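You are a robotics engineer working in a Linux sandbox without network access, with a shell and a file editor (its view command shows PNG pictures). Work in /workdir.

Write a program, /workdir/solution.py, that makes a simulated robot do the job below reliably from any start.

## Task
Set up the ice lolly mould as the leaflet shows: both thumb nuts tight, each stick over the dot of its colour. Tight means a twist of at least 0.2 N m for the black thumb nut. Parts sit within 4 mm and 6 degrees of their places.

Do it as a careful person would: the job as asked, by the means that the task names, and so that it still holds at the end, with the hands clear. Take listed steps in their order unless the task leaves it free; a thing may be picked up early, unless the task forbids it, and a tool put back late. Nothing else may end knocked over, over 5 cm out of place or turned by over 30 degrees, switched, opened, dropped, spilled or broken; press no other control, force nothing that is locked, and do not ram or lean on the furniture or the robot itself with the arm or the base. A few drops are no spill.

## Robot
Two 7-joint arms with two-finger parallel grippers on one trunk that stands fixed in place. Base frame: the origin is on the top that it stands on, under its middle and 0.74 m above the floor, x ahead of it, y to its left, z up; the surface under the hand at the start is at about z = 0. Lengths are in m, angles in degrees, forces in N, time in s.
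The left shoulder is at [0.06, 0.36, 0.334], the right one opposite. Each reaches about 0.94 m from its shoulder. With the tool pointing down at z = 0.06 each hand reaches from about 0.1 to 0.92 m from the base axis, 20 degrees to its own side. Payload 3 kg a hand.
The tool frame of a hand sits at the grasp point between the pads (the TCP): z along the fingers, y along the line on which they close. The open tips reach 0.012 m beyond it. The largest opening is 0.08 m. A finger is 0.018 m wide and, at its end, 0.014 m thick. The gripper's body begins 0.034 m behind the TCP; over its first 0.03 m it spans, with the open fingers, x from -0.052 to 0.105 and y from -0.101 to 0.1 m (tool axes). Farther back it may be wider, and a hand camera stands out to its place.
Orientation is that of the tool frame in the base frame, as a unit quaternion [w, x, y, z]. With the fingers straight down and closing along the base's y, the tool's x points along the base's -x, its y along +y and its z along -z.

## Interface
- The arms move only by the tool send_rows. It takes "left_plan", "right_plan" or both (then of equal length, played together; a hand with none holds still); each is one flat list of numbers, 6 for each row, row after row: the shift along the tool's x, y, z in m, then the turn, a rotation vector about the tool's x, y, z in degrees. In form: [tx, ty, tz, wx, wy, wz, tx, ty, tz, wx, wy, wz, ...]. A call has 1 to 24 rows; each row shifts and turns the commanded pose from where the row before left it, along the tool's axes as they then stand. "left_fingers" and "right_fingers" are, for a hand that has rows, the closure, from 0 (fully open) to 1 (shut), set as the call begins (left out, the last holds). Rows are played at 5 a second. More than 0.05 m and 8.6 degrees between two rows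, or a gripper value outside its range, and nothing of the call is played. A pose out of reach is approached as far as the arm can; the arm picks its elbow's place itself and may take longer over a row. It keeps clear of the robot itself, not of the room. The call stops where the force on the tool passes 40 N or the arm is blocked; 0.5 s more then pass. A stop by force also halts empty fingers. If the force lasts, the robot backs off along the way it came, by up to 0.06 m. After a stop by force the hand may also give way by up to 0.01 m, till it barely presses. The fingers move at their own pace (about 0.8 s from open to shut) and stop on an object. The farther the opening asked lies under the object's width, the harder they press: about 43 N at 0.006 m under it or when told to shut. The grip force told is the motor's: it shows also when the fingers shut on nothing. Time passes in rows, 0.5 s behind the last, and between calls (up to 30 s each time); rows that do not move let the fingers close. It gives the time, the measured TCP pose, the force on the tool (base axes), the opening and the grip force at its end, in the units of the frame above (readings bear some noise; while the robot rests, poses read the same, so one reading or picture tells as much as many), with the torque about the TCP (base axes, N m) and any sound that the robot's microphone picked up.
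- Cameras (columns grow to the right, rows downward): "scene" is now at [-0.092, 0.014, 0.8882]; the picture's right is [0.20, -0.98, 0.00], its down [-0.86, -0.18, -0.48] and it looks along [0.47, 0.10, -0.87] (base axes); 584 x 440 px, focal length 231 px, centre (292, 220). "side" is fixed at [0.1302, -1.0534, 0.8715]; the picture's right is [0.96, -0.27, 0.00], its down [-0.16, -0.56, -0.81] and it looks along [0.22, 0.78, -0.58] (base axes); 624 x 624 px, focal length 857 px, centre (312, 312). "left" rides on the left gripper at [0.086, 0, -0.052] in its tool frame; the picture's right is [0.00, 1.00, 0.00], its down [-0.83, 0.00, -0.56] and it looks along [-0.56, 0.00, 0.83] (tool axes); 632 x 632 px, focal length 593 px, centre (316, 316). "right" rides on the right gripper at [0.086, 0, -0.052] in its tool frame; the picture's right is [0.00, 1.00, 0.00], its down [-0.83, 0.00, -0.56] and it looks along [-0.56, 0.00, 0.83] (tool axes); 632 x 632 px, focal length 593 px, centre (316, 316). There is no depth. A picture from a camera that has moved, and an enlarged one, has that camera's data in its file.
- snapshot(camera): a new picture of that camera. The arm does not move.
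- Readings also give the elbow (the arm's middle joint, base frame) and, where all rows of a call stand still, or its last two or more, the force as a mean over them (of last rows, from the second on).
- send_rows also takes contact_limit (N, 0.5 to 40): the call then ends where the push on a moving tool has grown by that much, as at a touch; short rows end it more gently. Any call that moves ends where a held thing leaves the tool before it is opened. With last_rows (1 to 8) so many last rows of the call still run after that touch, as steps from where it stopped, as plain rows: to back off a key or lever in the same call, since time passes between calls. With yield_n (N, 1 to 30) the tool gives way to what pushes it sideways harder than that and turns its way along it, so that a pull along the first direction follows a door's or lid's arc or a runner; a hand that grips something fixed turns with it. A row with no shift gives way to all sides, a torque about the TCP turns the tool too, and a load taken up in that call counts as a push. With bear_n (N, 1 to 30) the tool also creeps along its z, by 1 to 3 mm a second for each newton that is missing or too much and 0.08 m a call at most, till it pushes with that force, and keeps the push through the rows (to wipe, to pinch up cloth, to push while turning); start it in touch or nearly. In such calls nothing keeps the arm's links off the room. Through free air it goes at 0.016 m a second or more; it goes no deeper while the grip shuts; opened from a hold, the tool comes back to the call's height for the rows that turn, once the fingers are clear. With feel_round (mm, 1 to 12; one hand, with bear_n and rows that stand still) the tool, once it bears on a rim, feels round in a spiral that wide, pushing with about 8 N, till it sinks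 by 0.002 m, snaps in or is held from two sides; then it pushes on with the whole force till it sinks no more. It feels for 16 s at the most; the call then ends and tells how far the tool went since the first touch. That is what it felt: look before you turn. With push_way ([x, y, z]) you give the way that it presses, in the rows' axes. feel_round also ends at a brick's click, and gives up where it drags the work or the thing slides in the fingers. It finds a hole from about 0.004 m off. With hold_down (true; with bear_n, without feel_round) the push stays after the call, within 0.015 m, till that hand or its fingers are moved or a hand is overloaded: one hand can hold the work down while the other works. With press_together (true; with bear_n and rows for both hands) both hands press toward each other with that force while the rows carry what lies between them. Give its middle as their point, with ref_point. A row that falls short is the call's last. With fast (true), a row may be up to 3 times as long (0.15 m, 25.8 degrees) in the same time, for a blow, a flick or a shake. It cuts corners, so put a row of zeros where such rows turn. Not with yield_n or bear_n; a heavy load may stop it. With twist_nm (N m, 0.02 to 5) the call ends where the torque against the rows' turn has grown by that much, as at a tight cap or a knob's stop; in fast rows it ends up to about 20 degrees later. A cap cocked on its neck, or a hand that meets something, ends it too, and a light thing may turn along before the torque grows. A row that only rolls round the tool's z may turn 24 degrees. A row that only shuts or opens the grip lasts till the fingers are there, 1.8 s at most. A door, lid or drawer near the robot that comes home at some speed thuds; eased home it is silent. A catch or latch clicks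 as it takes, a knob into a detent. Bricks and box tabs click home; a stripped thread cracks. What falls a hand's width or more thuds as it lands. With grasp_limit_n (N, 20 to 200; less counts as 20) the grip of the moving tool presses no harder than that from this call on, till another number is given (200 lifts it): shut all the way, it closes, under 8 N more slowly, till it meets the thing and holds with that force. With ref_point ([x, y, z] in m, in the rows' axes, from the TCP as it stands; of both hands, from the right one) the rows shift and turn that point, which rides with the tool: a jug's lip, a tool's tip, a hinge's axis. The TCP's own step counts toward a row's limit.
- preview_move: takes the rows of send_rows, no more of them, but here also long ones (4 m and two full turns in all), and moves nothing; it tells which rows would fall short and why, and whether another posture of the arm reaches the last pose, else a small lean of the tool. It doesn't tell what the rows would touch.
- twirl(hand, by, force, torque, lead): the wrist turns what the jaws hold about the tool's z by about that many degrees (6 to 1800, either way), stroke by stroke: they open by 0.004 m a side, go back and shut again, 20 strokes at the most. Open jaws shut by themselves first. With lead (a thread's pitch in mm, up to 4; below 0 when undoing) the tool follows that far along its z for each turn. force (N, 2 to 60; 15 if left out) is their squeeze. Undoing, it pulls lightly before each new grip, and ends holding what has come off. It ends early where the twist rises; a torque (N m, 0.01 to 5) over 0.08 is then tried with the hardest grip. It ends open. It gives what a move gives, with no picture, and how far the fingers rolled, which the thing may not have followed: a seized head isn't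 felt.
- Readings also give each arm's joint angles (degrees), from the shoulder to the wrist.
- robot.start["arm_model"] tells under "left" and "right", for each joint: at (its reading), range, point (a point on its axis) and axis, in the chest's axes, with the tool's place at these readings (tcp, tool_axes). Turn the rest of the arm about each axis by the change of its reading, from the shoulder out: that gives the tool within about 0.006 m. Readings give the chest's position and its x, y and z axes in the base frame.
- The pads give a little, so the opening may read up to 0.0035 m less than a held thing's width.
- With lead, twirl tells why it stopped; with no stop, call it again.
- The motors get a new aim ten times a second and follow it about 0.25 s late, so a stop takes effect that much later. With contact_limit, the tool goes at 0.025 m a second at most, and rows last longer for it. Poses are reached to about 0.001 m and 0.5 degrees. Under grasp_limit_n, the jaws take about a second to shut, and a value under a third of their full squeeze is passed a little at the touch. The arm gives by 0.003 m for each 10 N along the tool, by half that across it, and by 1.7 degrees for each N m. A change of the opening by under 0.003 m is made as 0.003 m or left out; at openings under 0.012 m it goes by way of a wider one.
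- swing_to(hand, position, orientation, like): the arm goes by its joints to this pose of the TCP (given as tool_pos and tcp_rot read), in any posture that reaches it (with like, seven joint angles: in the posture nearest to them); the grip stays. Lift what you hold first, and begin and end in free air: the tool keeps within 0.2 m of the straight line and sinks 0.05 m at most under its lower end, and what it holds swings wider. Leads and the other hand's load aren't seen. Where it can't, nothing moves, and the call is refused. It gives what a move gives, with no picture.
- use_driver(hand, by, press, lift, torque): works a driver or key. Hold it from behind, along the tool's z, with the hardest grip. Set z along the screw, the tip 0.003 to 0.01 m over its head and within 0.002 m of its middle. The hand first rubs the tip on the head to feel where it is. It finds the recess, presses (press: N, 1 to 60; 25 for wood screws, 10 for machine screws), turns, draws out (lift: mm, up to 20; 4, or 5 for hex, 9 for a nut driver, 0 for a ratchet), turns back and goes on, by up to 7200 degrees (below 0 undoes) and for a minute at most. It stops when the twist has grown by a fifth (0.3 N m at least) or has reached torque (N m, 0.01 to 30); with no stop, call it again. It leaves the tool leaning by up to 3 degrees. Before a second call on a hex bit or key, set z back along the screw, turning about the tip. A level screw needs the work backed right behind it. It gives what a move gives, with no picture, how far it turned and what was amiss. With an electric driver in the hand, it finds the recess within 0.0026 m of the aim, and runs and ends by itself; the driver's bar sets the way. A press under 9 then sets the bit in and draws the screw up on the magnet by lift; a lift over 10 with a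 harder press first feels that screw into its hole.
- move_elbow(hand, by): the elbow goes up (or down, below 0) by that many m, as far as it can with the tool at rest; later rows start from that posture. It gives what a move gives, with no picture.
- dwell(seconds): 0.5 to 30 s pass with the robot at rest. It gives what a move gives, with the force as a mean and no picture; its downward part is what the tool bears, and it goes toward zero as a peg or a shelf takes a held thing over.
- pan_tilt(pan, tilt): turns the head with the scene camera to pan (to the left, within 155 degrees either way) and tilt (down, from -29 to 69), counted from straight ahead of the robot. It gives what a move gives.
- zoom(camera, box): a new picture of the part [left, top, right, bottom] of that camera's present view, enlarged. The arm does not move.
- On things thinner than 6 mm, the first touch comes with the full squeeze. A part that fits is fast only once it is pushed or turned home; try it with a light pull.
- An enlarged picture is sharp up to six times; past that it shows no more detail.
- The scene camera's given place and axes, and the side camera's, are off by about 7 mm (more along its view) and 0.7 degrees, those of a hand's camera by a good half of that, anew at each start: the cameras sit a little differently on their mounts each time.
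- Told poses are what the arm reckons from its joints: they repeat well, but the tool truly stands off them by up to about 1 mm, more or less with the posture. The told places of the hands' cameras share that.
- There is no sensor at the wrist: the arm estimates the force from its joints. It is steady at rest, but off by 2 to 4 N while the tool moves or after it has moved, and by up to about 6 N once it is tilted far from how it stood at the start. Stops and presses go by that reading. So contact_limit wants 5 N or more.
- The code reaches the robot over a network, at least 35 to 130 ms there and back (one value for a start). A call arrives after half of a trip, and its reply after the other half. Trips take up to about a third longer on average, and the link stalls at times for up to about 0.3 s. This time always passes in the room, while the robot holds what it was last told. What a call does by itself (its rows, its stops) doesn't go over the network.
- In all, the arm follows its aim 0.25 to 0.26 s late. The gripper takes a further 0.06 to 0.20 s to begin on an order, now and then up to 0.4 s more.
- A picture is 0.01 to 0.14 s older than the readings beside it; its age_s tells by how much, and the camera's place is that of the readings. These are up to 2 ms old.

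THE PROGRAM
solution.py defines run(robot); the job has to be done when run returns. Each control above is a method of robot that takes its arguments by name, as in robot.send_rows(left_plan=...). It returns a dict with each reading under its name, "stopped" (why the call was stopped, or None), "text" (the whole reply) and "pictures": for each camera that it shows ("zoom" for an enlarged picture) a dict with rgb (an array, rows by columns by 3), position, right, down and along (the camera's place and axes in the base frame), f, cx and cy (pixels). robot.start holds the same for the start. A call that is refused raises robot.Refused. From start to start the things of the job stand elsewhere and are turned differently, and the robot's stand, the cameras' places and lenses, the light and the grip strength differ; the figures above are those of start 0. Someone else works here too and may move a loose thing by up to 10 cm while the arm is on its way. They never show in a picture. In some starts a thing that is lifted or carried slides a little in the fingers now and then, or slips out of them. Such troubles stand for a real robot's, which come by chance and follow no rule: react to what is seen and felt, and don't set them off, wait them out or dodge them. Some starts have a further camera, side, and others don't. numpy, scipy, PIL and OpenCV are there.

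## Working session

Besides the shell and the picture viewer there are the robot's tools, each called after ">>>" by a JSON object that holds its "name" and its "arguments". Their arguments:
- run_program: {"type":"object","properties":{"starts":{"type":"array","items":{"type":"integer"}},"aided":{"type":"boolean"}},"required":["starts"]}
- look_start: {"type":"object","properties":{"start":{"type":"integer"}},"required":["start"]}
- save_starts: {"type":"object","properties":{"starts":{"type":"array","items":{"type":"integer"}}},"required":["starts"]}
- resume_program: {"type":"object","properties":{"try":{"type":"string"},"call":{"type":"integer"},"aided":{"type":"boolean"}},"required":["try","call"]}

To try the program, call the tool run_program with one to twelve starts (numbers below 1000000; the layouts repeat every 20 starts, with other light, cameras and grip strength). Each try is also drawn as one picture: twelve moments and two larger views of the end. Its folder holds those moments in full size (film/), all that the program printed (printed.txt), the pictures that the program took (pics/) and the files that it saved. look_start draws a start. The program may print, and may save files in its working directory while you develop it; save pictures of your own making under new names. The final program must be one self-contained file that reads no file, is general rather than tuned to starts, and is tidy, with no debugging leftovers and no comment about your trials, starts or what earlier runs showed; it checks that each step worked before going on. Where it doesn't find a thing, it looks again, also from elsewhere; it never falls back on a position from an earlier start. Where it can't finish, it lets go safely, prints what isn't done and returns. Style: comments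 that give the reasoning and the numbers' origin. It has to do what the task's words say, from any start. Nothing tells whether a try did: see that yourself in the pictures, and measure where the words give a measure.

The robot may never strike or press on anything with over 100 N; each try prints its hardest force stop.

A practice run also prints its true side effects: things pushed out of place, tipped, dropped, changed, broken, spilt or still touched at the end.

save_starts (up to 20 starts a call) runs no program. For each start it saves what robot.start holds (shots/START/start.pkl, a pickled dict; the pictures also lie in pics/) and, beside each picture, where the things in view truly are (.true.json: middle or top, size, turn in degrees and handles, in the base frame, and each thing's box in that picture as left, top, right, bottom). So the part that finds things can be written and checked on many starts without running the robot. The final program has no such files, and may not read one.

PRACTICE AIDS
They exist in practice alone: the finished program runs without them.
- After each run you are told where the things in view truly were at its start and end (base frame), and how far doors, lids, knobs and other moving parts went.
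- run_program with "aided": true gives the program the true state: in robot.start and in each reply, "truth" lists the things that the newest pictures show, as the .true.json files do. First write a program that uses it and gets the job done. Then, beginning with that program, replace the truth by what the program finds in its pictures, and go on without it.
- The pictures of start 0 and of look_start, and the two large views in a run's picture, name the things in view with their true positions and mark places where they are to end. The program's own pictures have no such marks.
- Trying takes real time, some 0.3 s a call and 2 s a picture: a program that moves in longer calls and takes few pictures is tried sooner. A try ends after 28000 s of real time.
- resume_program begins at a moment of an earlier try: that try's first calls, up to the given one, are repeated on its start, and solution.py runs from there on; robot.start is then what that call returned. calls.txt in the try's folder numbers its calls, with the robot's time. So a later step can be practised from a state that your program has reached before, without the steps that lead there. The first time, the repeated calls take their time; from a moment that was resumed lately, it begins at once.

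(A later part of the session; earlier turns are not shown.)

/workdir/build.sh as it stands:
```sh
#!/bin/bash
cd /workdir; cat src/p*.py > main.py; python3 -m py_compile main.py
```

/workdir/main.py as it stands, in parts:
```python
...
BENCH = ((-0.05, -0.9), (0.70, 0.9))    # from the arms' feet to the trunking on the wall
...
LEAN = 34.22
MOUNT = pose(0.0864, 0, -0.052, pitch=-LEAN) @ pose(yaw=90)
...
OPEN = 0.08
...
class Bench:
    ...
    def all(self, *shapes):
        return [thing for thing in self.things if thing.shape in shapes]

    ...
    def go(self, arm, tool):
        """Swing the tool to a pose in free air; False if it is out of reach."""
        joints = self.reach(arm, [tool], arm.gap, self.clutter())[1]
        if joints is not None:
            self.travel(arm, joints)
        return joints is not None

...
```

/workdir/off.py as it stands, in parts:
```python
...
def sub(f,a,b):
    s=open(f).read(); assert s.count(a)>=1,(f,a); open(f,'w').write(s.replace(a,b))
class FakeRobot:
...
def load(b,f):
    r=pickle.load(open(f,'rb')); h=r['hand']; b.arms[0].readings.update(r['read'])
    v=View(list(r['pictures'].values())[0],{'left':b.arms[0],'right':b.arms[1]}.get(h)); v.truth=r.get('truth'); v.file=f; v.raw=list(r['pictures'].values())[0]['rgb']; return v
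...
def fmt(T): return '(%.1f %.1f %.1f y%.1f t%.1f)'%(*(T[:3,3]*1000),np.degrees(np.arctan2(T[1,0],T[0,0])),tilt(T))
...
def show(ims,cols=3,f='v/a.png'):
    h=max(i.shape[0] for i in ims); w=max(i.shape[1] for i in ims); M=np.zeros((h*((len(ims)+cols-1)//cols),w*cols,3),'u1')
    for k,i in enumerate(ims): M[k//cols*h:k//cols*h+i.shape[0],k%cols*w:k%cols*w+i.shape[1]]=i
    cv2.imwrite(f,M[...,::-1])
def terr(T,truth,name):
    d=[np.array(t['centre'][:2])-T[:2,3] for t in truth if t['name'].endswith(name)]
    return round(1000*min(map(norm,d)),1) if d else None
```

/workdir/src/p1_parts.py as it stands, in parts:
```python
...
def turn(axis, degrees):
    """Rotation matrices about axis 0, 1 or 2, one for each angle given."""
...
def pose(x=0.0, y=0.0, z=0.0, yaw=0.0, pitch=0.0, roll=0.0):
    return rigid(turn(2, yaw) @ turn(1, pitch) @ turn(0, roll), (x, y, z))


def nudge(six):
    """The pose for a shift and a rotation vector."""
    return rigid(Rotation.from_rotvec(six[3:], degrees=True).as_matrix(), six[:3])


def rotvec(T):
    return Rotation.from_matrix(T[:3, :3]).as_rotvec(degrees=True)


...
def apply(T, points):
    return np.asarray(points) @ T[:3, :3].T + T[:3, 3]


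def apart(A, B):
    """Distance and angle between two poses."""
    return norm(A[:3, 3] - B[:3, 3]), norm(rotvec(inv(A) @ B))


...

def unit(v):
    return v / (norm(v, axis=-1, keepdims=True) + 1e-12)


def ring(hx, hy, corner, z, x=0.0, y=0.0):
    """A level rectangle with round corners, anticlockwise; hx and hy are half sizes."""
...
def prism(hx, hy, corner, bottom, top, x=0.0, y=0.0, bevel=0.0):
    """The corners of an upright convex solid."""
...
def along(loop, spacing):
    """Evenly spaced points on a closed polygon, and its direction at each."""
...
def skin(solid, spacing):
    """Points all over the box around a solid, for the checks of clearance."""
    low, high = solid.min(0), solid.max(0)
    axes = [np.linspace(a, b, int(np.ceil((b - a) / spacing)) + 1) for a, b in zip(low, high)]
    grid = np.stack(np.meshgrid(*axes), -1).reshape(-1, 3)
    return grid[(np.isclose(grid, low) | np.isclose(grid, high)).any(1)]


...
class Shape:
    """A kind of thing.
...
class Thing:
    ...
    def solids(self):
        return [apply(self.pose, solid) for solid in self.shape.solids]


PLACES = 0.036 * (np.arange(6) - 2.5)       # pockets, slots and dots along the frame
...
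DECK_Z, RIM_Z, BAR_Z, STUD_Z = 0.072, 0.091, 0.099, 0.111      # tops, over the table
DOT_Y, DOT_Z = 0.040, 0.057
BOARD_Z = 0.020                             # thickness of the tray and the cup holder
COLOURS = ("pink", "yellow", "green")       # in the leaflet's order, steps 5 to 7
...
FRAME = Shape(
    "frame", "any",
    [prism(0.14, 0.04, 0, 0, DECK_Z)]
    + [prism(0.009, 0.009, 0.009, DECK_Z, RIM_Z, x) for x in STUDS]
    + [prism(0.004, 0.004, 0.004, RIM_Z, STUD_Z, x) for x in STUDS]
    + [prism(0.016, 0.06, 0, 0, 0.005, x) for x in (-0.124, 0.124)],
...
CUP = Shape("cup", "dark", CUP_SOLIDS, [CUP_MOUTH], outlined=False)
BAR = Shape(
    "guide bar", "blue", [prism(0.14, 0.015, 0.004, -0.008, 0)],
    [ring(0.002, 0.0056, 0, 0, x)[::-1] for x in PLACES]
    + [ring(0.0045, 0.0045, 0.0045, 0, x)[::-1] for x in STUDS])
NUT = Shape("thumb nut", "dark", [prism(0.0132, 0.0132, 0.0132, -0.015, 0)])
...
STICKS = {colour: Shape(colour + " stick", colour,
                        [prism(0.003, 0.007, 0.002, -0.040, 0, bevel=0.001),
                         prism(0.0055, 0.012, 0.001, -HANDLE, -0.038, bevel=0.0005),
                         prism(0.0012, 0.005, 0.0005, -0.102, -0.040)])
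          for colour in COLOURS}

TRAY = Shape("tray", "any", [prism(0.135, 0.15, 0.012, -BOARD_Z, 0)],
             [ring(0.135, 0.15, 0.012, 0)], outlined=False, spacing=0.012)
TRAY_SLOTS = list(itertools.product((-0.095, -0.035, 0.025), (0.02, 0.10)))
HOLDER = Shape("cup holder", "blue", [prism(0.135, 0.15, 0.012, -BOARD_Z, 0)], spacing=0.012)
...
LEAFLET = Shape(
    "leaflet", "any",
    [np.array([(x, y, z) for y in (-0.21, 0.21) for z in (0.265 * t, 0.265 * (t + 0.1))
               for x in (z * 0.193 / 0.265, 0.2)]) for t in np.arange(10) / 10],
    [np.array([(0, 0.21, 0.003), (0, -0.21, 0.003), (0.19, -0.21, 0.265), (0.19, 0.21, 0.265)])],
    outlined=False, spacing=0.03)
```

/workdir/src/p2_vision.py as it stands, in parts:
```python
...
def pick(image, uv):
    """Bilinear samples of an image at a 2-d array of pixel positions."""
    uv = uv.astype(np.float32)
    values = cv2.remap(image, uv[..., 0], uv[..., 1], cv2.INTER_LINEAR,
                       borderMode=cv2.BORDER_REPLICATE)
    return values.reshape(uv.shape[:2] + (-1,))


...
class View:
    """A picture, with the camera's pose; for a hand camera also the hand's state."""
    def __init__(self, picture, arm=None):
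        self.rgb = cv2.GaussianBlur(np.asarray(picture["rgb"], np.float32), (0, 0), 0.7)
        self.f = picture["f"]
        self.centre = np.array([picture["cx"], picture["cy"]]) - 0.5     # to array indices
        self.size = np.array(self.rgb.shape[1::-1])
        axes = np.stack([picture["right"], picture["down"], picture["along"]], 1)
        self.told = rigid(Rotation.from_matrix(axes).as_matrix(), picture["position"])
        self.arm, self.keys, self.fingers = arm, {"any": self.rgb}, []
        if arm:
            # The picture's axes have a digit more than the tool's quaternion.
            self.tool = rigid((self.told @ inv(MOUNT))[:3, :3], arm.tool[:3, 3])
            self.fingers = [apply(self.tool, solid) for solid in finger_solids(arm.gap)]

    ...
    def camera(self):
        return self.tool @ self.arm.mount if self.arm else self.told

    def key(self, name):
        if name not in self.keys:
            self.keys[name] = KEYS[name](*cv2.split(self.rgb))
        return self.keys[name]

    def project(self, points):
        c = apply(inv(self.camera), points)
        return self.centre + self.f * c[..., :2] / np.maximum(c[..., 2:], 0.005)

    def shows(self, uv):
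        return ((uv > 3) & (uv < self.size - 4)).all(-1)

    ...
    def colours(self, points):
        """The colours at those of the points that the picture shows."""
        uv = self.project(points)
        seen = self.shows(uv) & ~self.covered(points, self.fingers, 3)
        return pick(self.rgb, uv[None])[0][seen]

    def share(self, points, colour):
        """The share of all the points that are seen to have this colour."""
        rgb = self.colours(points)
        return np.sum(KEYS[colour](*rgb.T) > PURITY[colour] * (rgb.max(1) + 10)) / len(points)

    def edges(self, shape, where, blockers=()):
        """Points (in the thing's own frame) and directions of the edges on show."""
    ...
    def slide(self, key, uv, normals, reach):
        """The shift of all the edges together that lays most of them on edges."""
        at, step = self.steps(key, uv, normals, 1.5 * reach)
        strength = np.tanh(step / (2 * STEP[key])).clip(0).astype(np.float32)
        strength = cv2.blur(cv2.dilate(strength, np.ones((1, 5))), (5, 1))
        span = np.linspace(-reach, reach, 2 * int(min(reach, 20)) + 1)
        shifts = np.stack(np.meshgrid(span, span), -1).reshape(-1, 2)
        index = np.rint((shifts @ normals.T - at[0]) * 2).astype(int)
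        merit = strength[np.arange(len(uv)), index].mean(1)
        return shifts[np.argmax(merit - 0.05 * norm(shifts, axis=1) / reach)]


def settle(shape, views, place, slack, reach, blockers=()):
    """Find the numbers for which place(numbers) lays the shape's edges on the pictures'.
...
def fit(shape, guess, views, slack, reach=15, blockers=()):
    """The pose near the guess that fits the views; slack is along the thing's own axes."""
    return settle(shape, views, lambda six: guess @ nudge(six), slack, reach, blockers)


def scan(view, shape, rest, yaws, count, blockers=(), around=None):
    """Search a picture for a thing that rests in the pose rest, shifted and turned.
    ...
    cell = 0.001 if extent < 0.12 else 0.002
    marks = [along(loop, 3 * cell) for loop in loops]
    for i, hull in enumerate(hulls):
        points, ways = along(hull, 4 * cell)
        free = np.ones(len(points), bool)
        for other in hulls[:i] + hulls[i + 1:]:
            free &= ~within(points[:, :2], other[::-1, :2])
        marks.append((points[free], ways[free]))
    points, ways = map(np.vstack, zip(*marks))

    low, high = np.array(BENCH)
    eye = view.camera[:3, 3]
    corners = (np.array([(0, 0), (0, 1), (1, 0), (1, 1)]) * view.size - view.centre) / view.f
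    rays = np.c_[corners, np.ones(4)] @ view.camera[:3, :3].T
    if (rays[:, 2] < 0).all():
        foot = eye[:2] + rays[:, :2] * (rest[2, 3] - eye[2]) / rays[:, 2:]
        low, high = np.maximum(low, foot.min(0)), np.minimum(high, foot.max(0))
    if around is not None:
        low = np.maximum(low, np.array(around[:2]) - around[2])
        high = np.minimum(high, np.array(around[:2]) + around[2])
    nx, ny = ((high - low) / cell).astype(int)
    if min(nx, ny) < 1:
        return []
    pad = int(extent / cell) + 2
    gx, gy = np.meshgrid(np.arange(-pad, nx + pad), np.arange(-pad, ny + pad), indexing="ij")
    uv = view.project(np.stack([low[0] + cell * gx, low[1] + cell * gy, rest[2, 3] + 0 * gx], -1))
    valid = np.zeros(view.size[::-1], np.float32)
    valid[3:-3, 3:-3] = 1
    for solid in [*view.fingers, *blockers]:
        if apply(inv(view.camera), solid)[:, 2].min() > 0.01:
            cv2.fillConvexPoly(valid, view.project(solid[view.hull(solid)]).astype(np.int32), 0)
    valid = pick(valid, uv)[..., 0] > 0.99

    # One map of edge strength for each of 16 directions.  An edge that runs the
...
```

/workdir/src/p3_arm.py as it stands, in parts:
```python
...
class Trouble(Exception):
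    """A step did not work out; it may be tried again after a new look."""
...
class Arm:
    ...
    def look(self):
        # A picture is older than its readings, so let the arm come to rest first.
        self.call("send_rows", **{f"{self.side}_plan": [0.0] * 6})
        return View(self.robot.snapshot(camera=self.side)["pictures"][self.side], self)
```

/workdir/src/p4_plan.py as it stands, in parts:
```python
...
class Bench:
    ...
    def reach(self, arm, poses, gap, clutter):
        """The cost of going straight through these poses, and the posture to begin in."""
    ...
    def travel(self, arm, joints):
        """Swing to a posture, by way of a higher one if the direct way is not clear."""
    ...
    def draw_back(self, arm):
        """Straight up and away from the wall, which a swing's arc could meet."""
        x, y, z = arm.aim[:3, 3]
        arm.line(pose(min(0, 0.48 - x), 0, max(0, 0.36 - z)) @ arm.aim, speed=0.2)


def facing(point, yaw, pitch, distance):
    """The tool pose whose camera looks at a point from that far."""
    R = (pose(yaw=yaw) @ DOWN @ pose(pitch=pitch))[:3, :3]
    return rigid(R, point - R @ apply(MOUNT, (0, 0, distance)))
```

```bash
cd /workdir; python3 - <<'E'
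from off import sub
f='src/p2_vision.py'
sub(f,'''    points, ways = map(np.vstack, zip(*marks))

    low''','''    points, ways = map(np.vstack, zip(*marks))
    height = points[:, 2].mean()

    low''')
sub(f,'(rest[2, 3] - eye[2])','(height - eye[2])')
sub(f,'rest[2, 3] + 0 * gx','height + 0 * gx')
sub('src/p1_parts.py','''def unit(v):''','''def heading(T):
    return np.degrees(np.arctan2(T[1, 0], T[0, 0]))


def level(T, z):
    """The same pose set upright at a height."""
    return pose(T[0, 3], T[1, 3], z, heading(T))


def grid(*axes):
    return np.stack(np.meshgrid(*axes, indexing="ij"), -1).reshape(-1, len(axes))


def unit(v):''')
sub('src/p1_parts.py','''    axes = [np.linspace(a, b, int(np.ceil((b - a) / spacing)) + 1) for a, b in zip(low, high)]
    grid = np.stack(np.meshgrid(*axes), -1).reshape(-1, 3)
    return grid[(np.isclose(grid, low) | np.isclose(grid, high)).any(1)]''','''    p = grid(*(np.linspace(a, b, int(np.ceil((b - a) / spacing)) + 1) for a, b in zip(low, high)))
    return p[(np.isclose(p, low) | np.isclose(p, high)).any(1)]''')
sub(f,'np.stack(np.meshgrid(span, span), -1).reshape(-1, 2)','grid(span, span)')
sub(f,'''        self.arm, self.keys, self.fingers = arm, {"any": self.rgb}, []
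''','''        self.arm, self.keys, self.fingers = arm, {"any": self.rgb}, []
''')
E
cat > src/p5_find.py <<'E'
# ---------------------------------------------------------------- finding things

# How far a fit may move a thing from its guess: x, y, z, then the turns about them.
ON_ITS_FOOT = (0.01, 0.01, 0.001, 0.1, 0.1, 8)
UNCALIBRATED = (0.015, 0.015, 0.01, 0.5, 0.5, 8)
SURE = 0.7      # the share of its edges that must be seen to believe in a thing


def best_fit(shape, views, rest, slack, blockers=()):
    """The one pose of a big thing that any of the views shows best, or None."""
    found = []
    for view in views:
        for guess in scan(view, shape, rest, range(0, 180, 2), 1, blockers):
            where, score = fit(shape, guess, [view], slack, 5, blockers)
            shown = view.shows(view.project(apply(where, shape.skin))).mean()
            if score > SURE and shown > 0.6:
                found.append((score * shown, where))
    return max(found, key=lambda entry: entry[0])[1] if found else None


def find_leaflet(view):
    """The leaflet is the one big patch of dense print, with plain wall and table around."""
    grey = view.key("dark")
    busy = [cv2.blur(np.tanh(np.abs(slope) / 4), (5, 5)) for slope in np.gradient(grey)]
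    busy = np.minimum(*busy)        # print has edges both ways, a table's edge only one
    up, across = grid(np.linspace(-0.15, 1.15, 14), np.linspace(-0.25, 0.25, 26)).T
    points = np.stack([0.193 * up, across, 0.265 * up], 1)
    weight = np.where((np.abs(up - 0.5) < 0.5) & (np.abs(across) < 0.205), 1, -1)
    places = grid(np.arange(0.35, 0.7, 0.01), np.arange(-0.6, 0.6, 0.01), [0])
    found = []
    for yaw in range(-30, 31, 5):
        merit = pick(busy, view.project(places[:, None] + points @ turn(2, yaw).T))[..., 0] @ weight
        found.append((merit.max(), pose(*places[merit.argmax()], yaw)))
    guess = max(found, key=lambda entry: entry[0])[1]
    return fit(LEAFLET, guess, [view], (0.02, 0.02, 0, 0, 0, 3), 6)[0]


def brightness(view, where, points):
    """Grey values at points of a thing, in rising order (one NaN if none is seen)."""
    grey = np.sort(view.colours(apply(where, points)).mean(1))
    return grey if len(grey) else np.array([np.nan])


def looks_right(shape, where, view):
    """Whether the colours at a fitted pose are those of the part, not just the edges."""
    if shape is CUP:        # the inside mirrors itself and is black, but for some streaks
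        inside = brightness(view, where, grid(np.linspace(-0.008, 0.008, 5),
                                              np.linspace(-0.018, 0.018, 9), [0]))
        around = brightness(view, where, along(ring(0.02, 0.031, 0.015, 0), 0.005)[0])
        return len(inside) > 25 and np.percentile(inside, 30) < 0.4 * np.percentile(around, 70)
    if shape is NUT:
        face = brightness(view, where, ring(0.009, 0.009, 0.009, 0))
        around = brightness(view, where, ring(0.024, 0.024, 0.024, -0.008))
        return len(face) > 12 and np.percentile(face, 85) < 0.65 * np.median(around)
    if shape is BAR:        # a much purer blue than the cup holder's
        rgb = view.colours(apply(where, grid(np.linspace(-0.13, 0.13, 27), (-0.01, 0.01), [0])))
        return len(rgb) > 8 and np.median((rgb[:, 2] - rgb[:, 0]) / (rgb[:, 2] + 1)) > 0.4
    return view.share(apply(where, grid([0], [0], np.linspace(-0.04, -0.005, 8))), shape.key) > 0.6


class Scout(Bench):
    """Finds the things on the bench."""

    def blockers(self, but=()):
        """The solids that may hide something or be taken for it."""
        return [solid for thing in self.things if thing not in but
                and thing.shape not in (TRAY, HOLDER) for solid in thing.solids()]

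    def overhead(self, arm, x, height):
        """Three pictures straight down on the arm's half of the bench, from outside in."""
        # At 0.62 m a picture spans 0.66 m, so every spot is in two of them.
        return [arm.look() for y in (0.62, 0.37, 0.12)
                if self.go(arm, facing((x, y * arm.out, 0), 0, LEAN, height))]

    def view_of(self, arm, point, yaw, distance, pitches=(0, 15, -15)):
        """A picture of a point from about this side, or None if the arm can't get there."""
        clutter, options = self.clutter(), []
        for off, pitch in itertools.product((0, -25, 25), pitches):
            cost, joints = self.reach(arm, [facing(point, yaw + off, pitch, distance)], OPEN, clutter)
            options.append((cost + abs(off) / 50 + abs(pitch - pitches[0]) / 15, joints))
        for cost, joints in sorted(options, key=lambda entry: entry[0])[:2]:
            if np.isfinite(cost):
                try:
                    self.travel(arm, joints)
                    return arm.look()
                except Trouble:
                    continue
        return None

    def calibrate(self, arm, overhead):
        """Find how this hand's camera sits, from pictures of the frame all around.

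        An error of the mount turns with the hand while the frame stays put, which
        tells the two apart.  Returns the pictures.
        """
        frame = self.frame
        middle = apply(frame.pose, (0, 0, DECK_Z))
        sides = sorted((heading(frame.pose) + k * 90 + 45 * arm.out + 180) % 360 - 180 - 45 * arm.out
                       for k in range(4))
        views = [self.view_of(arm, middle, yaw, 0.29) for yaw in sides]    # all of it in view
        views = [view for view in views if view]
        for _ in range(2):
            start = arm.mount

            def place(x):
                arm.mount = start @ nudge(x[3:])
                return frame.pose @ pose(x[0], x[1], 0, x[2])

            # The mounts are off by some 4 mm and 0.4 degrees, more along the view.
            frame.pose, score = settle(FRAME, views + overhead, place,
                                       (0.01, 0.01, 2, 0.004, 0.004, 0.008, 0.5, 0.5, 0.5), 25)
        if score < 0.5 or len(views) < 2:
            arm.mount = MOUNT
            raise Trouble(f"the {arm.side} camera could not be calibrated on the frame")
        return views

    def read_dots(self, views):
        """The dots' colours in the order of PLACES; they are on one long side only."""
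        for view, side in itertools.product(views, (-1, 1)):
            if side * apply(inv(self.frame.pose), view.camera[:3, 3])[1] < 0.08:
                continue
            patch = grid((-0.003, 0, 0.003), [side * DOT_Y], DOT_Z + np.array([-0.002, 0, 0.002]))
            shares = np.array([[view.share(apply(self.frame.pose, patch + (x, 0, 0)), colour)
                                for colour in COLOURS] for x in PLACES])
            self.votes += np.where(shares > 0.5, shares, 0)

    def table_ends(self, views):
        """How far the table goes to the right and left, by its colour."""
        ends = []
        for arm in self.arms[::-1]:
            own = [view for view in views if view.arm is arm]
            xs = np.arange(0.08, 0.68, 0.01)
            rgb = np.vstack([view.colours(grid(xs, np.arange(-0.4, 0.4, 0.01), [0])) for view in own])
            warmth = (rgb[:, 0] - rgb[:, 2]) / (rgb.sum(1) + 1)
            table = np.median(rgb[warmth > np.median(warmth)], 0)   # all else is grey or blue
            for y in np.arange(0.4, BENCH[1][1], 0.01) * arm.out:   # the arms' feet are on it
                rgb = np.vstack([view.colours(grid(xs, [y], [0])) for view in own])
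                alike = (norm(unit(rgb) - unit(table), axis=1) < 0.04) & (rgb.sum(1) > 0.5 * table.sum())
                if alike.sum() <= 0.1 * len(rgb):
                    break
            ends.append(y)
        return ends

    def floor(self, point):
        """The height of the table, or of the board on it, under a point."""
        for board in self.all(TRAY, HOLDER):
            if (np.abs(apply(inv(board.pose), point)[:2]) < board.shape.corners.max(0)[:2]).all():
                return BOARD_Z
        return 0.0

    def spot(self, shape, views, around=None):
        """The poses of all loose parts of one shape that the views show, surest first."""
        blockers = self.blockers(but=self.loose())
        found = []
        for view in views:
            for guess, slack in self.guesses(shape, view, blockers, around):
                where, score = fit(shape, guess, [view], slack, 8)
                if (score > SURE and looks_right(shape, where, view)
                        and self.ends[0] < where[1, 3] < self.ends[1]):
                    found.append((score, where))
        poses = []
        for _, where in sorted(found, key=lambda entry: -entry[0]):
            if all(apart(where, known)[0] > 0.022 for known in poses):
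                poses.append(where)
        return poses

    def guesses(self, shape, view, blockers, around):
        """Rough poses of a part in a picture, each with the slack of its fit."""
        if shape in STICKS.values():
            for tray in self.all(TRAY):     # a stick leans in its slot by 3 degrees
                for x, y in TRAY_SLOTS:
                    yield tray.pose @ pose(x, y, 0.086), (0.005, 0.005, 0.0005, 3, 3, 3)
            return
        # On a board, a cup stands 16 mm deep in a pocket and the bar lies on 10 mm rests.
        extra = {CUP: -0.016, BAR: 0.01, NUT: 0}[shape]
        yaws = {CUP: range(0, 180, 10), BAR: range(0, 180, 2), NUT: [0]}[shape]
        usual = BOARD_Z + extra + shape.depth
        for guess in scan(view, shape, pose(z=usual), yaws, 1 if shape is BAR else 7, blockers, around):
            if not self.floor(guess[:3, 3]):
                eye = view.camera[:3, 3]
                guess[:3, 3] = eye + (guess[:3, 3] - eye) * (shape.depth - eye[2]) / (usual - eye[2])
            yield guess, ON_ITS_FOOT

    def loose(self, *shapes):
        return [thing for thing in self.all(*shapes or COUNTS) if thing.seat is None]

    def take_stock(self, views):
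        """Replace what is known of the loose parts by what these pictures show."""
        found = []
        for shape, count in COUNTS.items():
            seated = [thing for thing in self.all(shape) if thing.seat is not None]
            found += [Thing(shape, where) for where in self.spot(shape, views)[:count - len(seated)]]
        self.things = [thing for thing in self.things if thing not in self.loose()] + found

    def find_boards(self, views):
        """Locate the cup holder and the tray, which have the same outline."""
        self.things = [thing for thing in self.things if thing.shape not in (TRAY, HOLDER)]
        blockers = self.blockers(but=self.loose())
        where = best_fit(HOLDER, views, pose(z=BOARD_Z), ON_ITS_FOOT, blockers)
        if where is not None:
            self.things.append(Thing(HOLDER, where))
            blockers.append(apply(where, prism(0.14, 0.155, 0, -BOARD_Z, 0)))
        where = best_fit(TRAY, views, pose(z=BOARD_Z), ON_ITS_FOOT, blockers)
        if where is not None:
            # Its slots are all toward one end: the end where the colours are.
            collars = np.array([(x, y, 0.046) for x, y in TRAY_SLOTS])
            self.things.append(Thing(TRAY, max(where, where @ pose(yaw=180), key=lambda T: sum(
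                view.share(apply(T, collars), colour) for view in views for colour in COLOURS))))

    def survey(self):
        """Look the bench over, calibrate both hand cameras and read the dots."""
        for arm in self.arms:
            self.draw_back(arm)
        for arm in self.arms:
            self.travel(arm, arm.rest)
        scene = View(self.robot.snapshot(camera="scene")["pictures"]["scene"])
        self.things = [Thing(LEAFLET, find_leaflet(scene))]
        views = [view for arm in self.arms for view in self.overhead(arm, 0.35, 0.62)]
        where = best_fit(FRAME, views, pose(), UNCALIBRATED, self.blockers())
        if where is None:
            raise Trouble("the mould's frame was not found")
        self.frame = Thing(FRAME, level(where, 0))
        self.things.append(self.frame)
        self.votes = np.zeros((len(PLACES), len(COLOURS)))
        for arm in self.arms[::-1]:
            self.read_dots(self.calibrate(arm, [view for view in views if view.arm is arm]))
        self.ends = self.table_ends(views)
        self.find_boards(views)
        self.take_stock(views)


E
python3 - <<'E'
from off import sub
sub('src/p1_parts.py','''TRAY = Shape(''','''COUNTS = {CUP: 6, BAR: 1, NUT: 2, **{stick: 2 for stick in STICKS.values()}}

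TRAY = Shape(''')
E
./build.sh; cat > t2.py <<'E'
from off import *
import json
if len(sys.argv)<2:
  for s in range(20):
    d=pickle.load(open(f'shots/{s}/start.pkl','rb')); print(s,fmt(find_leaflet(View(d['pictures']['scene']))),end=' ')
for run in sys.argv[1:] or ['runs/007_start17','runs/007_start4']:
    t=time.time()
    R=FakeRobot(run); b=Scout(R); V=views(b,run,'survey')[:6]; T=R.start.get('truth'); print('\n',run)
    b.things=[Thing(LEAFLET,find_leaflet(views(b,run,'scene')[0]))]
    b.frame=Thing(FRAME,level(best_fit(FRAME,V,pose(),UNCALIBRATED,b.blockers()),0)); b.things.append(b.frame); b.votes=np.zeros((6,3))
    print(fmt(b.frame.pose))
    for a in b.arms[::-1]:
        L=[v for v in views(b,run,'frame') if v.arm is a]+[None]*4; b.view_of=lambda *x:L.pop(0)
        W=b.calibrate(a,[v for v in V if v.arm is a]); b.read_dots(W); d=inv(MOUNT)@a.mount
        print(fmt(b.frame.pose),terr(b.frame.pose,T,'frame'),d[:3,3]*1000,rotvec(d),*[fmt(inv(b.frame.pose)@p)+'%.2f'%s for p,s in [fit(FRAME,b.frame.pose,[v],ON_ITS_FOOT) for v in W]])
    print(b.votes.argmax(1),b.votes.max(1))
    b.ends=b.table_ends(V); print(np.array(b.ends)); b.find_boards(V); b.take_stock(V)
    for th in b.things: print(th.shape.name,fmt(th.pose),terr(th.pose@pose(z=-0.051 if 'stick' in th.shape.name else 0),T,th.shape.name.split()[-1]),end='; ')
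    print(time.time()-t)
E
export OMP_NUM_THREADS=1; python3 t2.py
```

```text
0 (529.5 124.5 0.0 y-0.5 t0.0) 1 (524.9 -147.8 0.0 y-0.7 t0.0) 2 (484.0 237.6 0.0 y1.2 t0.0) 3 (483.2 33.9 0.0 y-5.3 t0.0) 4 (520.8 -183.6 0.0 y-1.7 t0.0) 5 (532.8 215.6 0.0 y0.3 t0.0) 6 (520.8 222.1 0.0 y-0.3 t0.0) 7 (500.6 18.9 0.0 y-0.5 t0.0) 8 (479.8 283.0 0.0 y1.1 t0.0) 9 (448.4 -36.8 0.0 y-21.8 t0.0) 10 (502.5 105.9 0.0 y-0.4 t0.0) 11 (481.9 -40.8 0.0 y-5.5 t0.0) 12 (514.7 188.5 0.0 y4.0 t0.0) 13 (480.0 50.4 0.0 y-14.6 t0.0) 14 (494.3 -71.2 0.0 y-1.5 t0.0) 15 (516.8 -156.8 0.0 y-4.6 t0.0) 16 (413.0 -120.5 0.0 y-22.7 t0.0) 17 (501.0 188.0 0.0 y5.4 t0.0) 18 (497.2 -64.1 0.0 y-29.0 t0.0) 19 (526.2 232.8 0.0 y0.6 t0.0) 
 runs/007_start17
(314.6 214.8 0.0 y0.5 t0.0)
(309.7 219.1 0.0 y0.8 t0.0) 0.4 [ 0.506 -5.145 10.063] [-0.145  0.006  0.039] (-0.1 -0.2 -0.2 y0.0 t0.0)0.99 (-0.1 0.1 0.2 y-0.0 t0.0)0.98 (0.1 -0.0 0.1 y-0.0 t0.0)0.99 (0.1 -0.1 -0.1 y0.1 t0.0)0.95
(309.6 218.9 0.0 y0.4 t0.0) 0.4 [ 2.274 -6.104 -3.814] [-0.114  0.243 -0.014] (-0.3 -0.3 -0.4 y0.1 t0.1)0.97 (0.2 0.3 0.2 y0.0 t0.1)0.96 (-0.2 -0.3 -0.1 y-0.1 t0.1)0.99 (0.1 0.0 -0.2 y0.0 t0.0)0.98
[0 1 2 0 2 1] [2. 2. 2. 2. 2. 2.]
[-0.44  0.88]
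leaflet (477.5 192.0 0.0 y0.3 t0.0) None; frame (309.6 218.9 0.0 y0.4 t0.0) 0.4; cup holder (360.0 565.1 18.8 y90.2 t0.0) None; tray (277.7 -72.3 19.1 y-67.1 t0.0) None; cup (418.6 564.6 85.9 y90.2 t0.0) 1.4; cup (300.1 485.4 86.0 y90.5 t0.0) 0.4; cup (419.0 485.8 86.1 y90.4 t0.0) 1.2; cup (418.4 644.4 86.0 y90.5 t0.0) 1.7; cup (267.2 717.3 82.0 y65.9 t0.0) 0.8; guide bar (312.9 -155.3 37.0 y22.9 t0.0) 3.5; thumb nut (202.0 -106.0 34.9 y-1.9 t0.0) 1.0; thumb nut (171.4 -32.1 35.0 y-1.5 t0.0) 1.1; pink stick (284.6 -37.3 105.1 y-67.6 t3.1) 3.6; pink stick (357.1 -3.8 105.1 y-66.3 t0.6) 2.7; green stick (307.0 -89.8 105.1 y-67.7 t0.6) 3.1; green stick (380.6 -58.9 105.1 y-65.9 t0.6) 3.5; 20.87165141105652

 runs/007_start4
(256.3 -135.9 0.0 y172.7 t0.0)
(254.1 -137.8 0.0 y172.7 t0.0) 0.8 [-0.178 -1.746 -7.565] [ 0.052 -0.202  0.077] (-0.0 -0.6 -0.3 y-0.0 t0.1)0.97 (-0.3 0.2 -0.0 y0.0 t0.0)0.99 (0.2 -0.1 0.0 y-0.0 t0.1)0.99 (-0.0 0.2 -0.1 y0.1 t0.0)0.95
(253.8 -137.2 0.0 y173.1 t0.0) 0.3 [-1.715  1.886 -2.943] [-0.236 -0.047 -0.191] (-0.3 -0.1 -0.1 y-0.1 t0.1)0.99 (0.1 0.2 0.3 y-0.0 t0.0)0.95 (-0.3 0.0 -0.2 y-0.0 t0.0)1.00 (0.3 0.0 -0.0 y0.1 t0.0)0.98
[1 2 0 2 1 0] [1.556 1.889 1.667 2.    1.667 1.667]
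[-0.83  0.49]
leaflet (489.2 -190.1 0.0 y2.4 t0.0) None; frame (253.8 -137.2 0.0 y173.1 t0.0) 0.3; cup holder (343.5 130.9 18.8 y90.2 t0.0) None; tray (316.6 -427.6 18.4 y-110.8 t0.0) None; cup (332.6 352.5 82.1 y14.4 t0.0) 2.6; cup (404.8 131.8 86.1 y90.3 t0.0) 1.9; cup (174.3 55.3 81.9 y89.8 t0.0) 0.7; cup (103.2 -13.8 82.0 y93.8 t0.0) 0.3; cup (432.0 319.5 82.1 y77.9 t0.0) 3.1; cup (458.1 -131.6 82.0 y82.5 t0.0) 1.8; guide bar (285.2 -511.6 36.6 y159.2 t0.0) 1.0; thumb nut (237.7 -397.6 34.9 y0.3 t0.0) 0.7; thumb nut (265.3 -322.6 35.0 y0.1 t0.0) 0.9; pink stick (346.4 -404.0 104.4 y-111.2 t0.6) 2.3; pink stick (421.5 -432.5 104.4 y-111.8 t0.5) 1.9; yellow stick (367.8 -347.6 104.4 y-110.2 t0.5) 1.6; yellow stick (442.0 -378.8 104.3 y-110.5 t3.0) 1.6; green stick (324.8 -461.3 104.3 y-111.5 t1.0) 1.8; green stick (399.4 -491.2 104.3 y-111.5 t4.6) 0.5; 21.37100625038147
```

```bash
cd /workdir && ls && cat build.sh && cat solution.py
```

```text
__pycache__
build.sh
cal7_avg0.npy
cal7_cam0.npy
cal7_cam1.npy
cal7_mix0.npy
cal7_mix1.npy
cal7_tool0.npy
dev.py
devlib.py
kin.py
lay.py
m2.py
main.py
meas.py
mont.py
off.py
pics
runs
shots
solution.py
src
start0
t1.py
t2.py
tri.py
v
#!/bin/bash
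cd /workdir; cat src/p*.py > main.py; python3 -m py_compile main.py
import sys
sys.path.insert(0,'/workdir')
from main import *
import dev
def run(robot):
    robot=dev.Proxy(robot); b=Bench(robot); T=robot.start['truth']
    for a in b.arms: b.draw_back(a)
    for a in b.arms: b.travel(a,a.rest)
    robot.tag='scene'; robot.snapshot(camera='scene')
    F=[t for t in T if t['name'].endswith('frame')][0]; c=np.array(F['centre']); c[2]=0.072
    for a in b.arms:
        robot.tag='survey'
        for y in (0.62,0.37,0.12):
            if b.go(a,facing((0.35,y*a.out,0),0,LEAN,0.62)): a.look()
            else: print('no survey')
        robot.tag='frame'
        for yaw in (0,90,180,270):
            opts=[]
            for dy in (0,-25,25):
              for pitch in (0,15,-15):
                t=facing(c,F['yaw']+yaw+dy,pitch,0.29); cost,q=b.reach(a,[t],OPEN,b.clutter())
                opts.append((cost+abs(dy)/50+abs(pitch)/15,len(opts),q))
            q=min(opts)[2]
            if q is None: print('no',a.side,yaw); continue
            b.travel(a,q); a.look()
```

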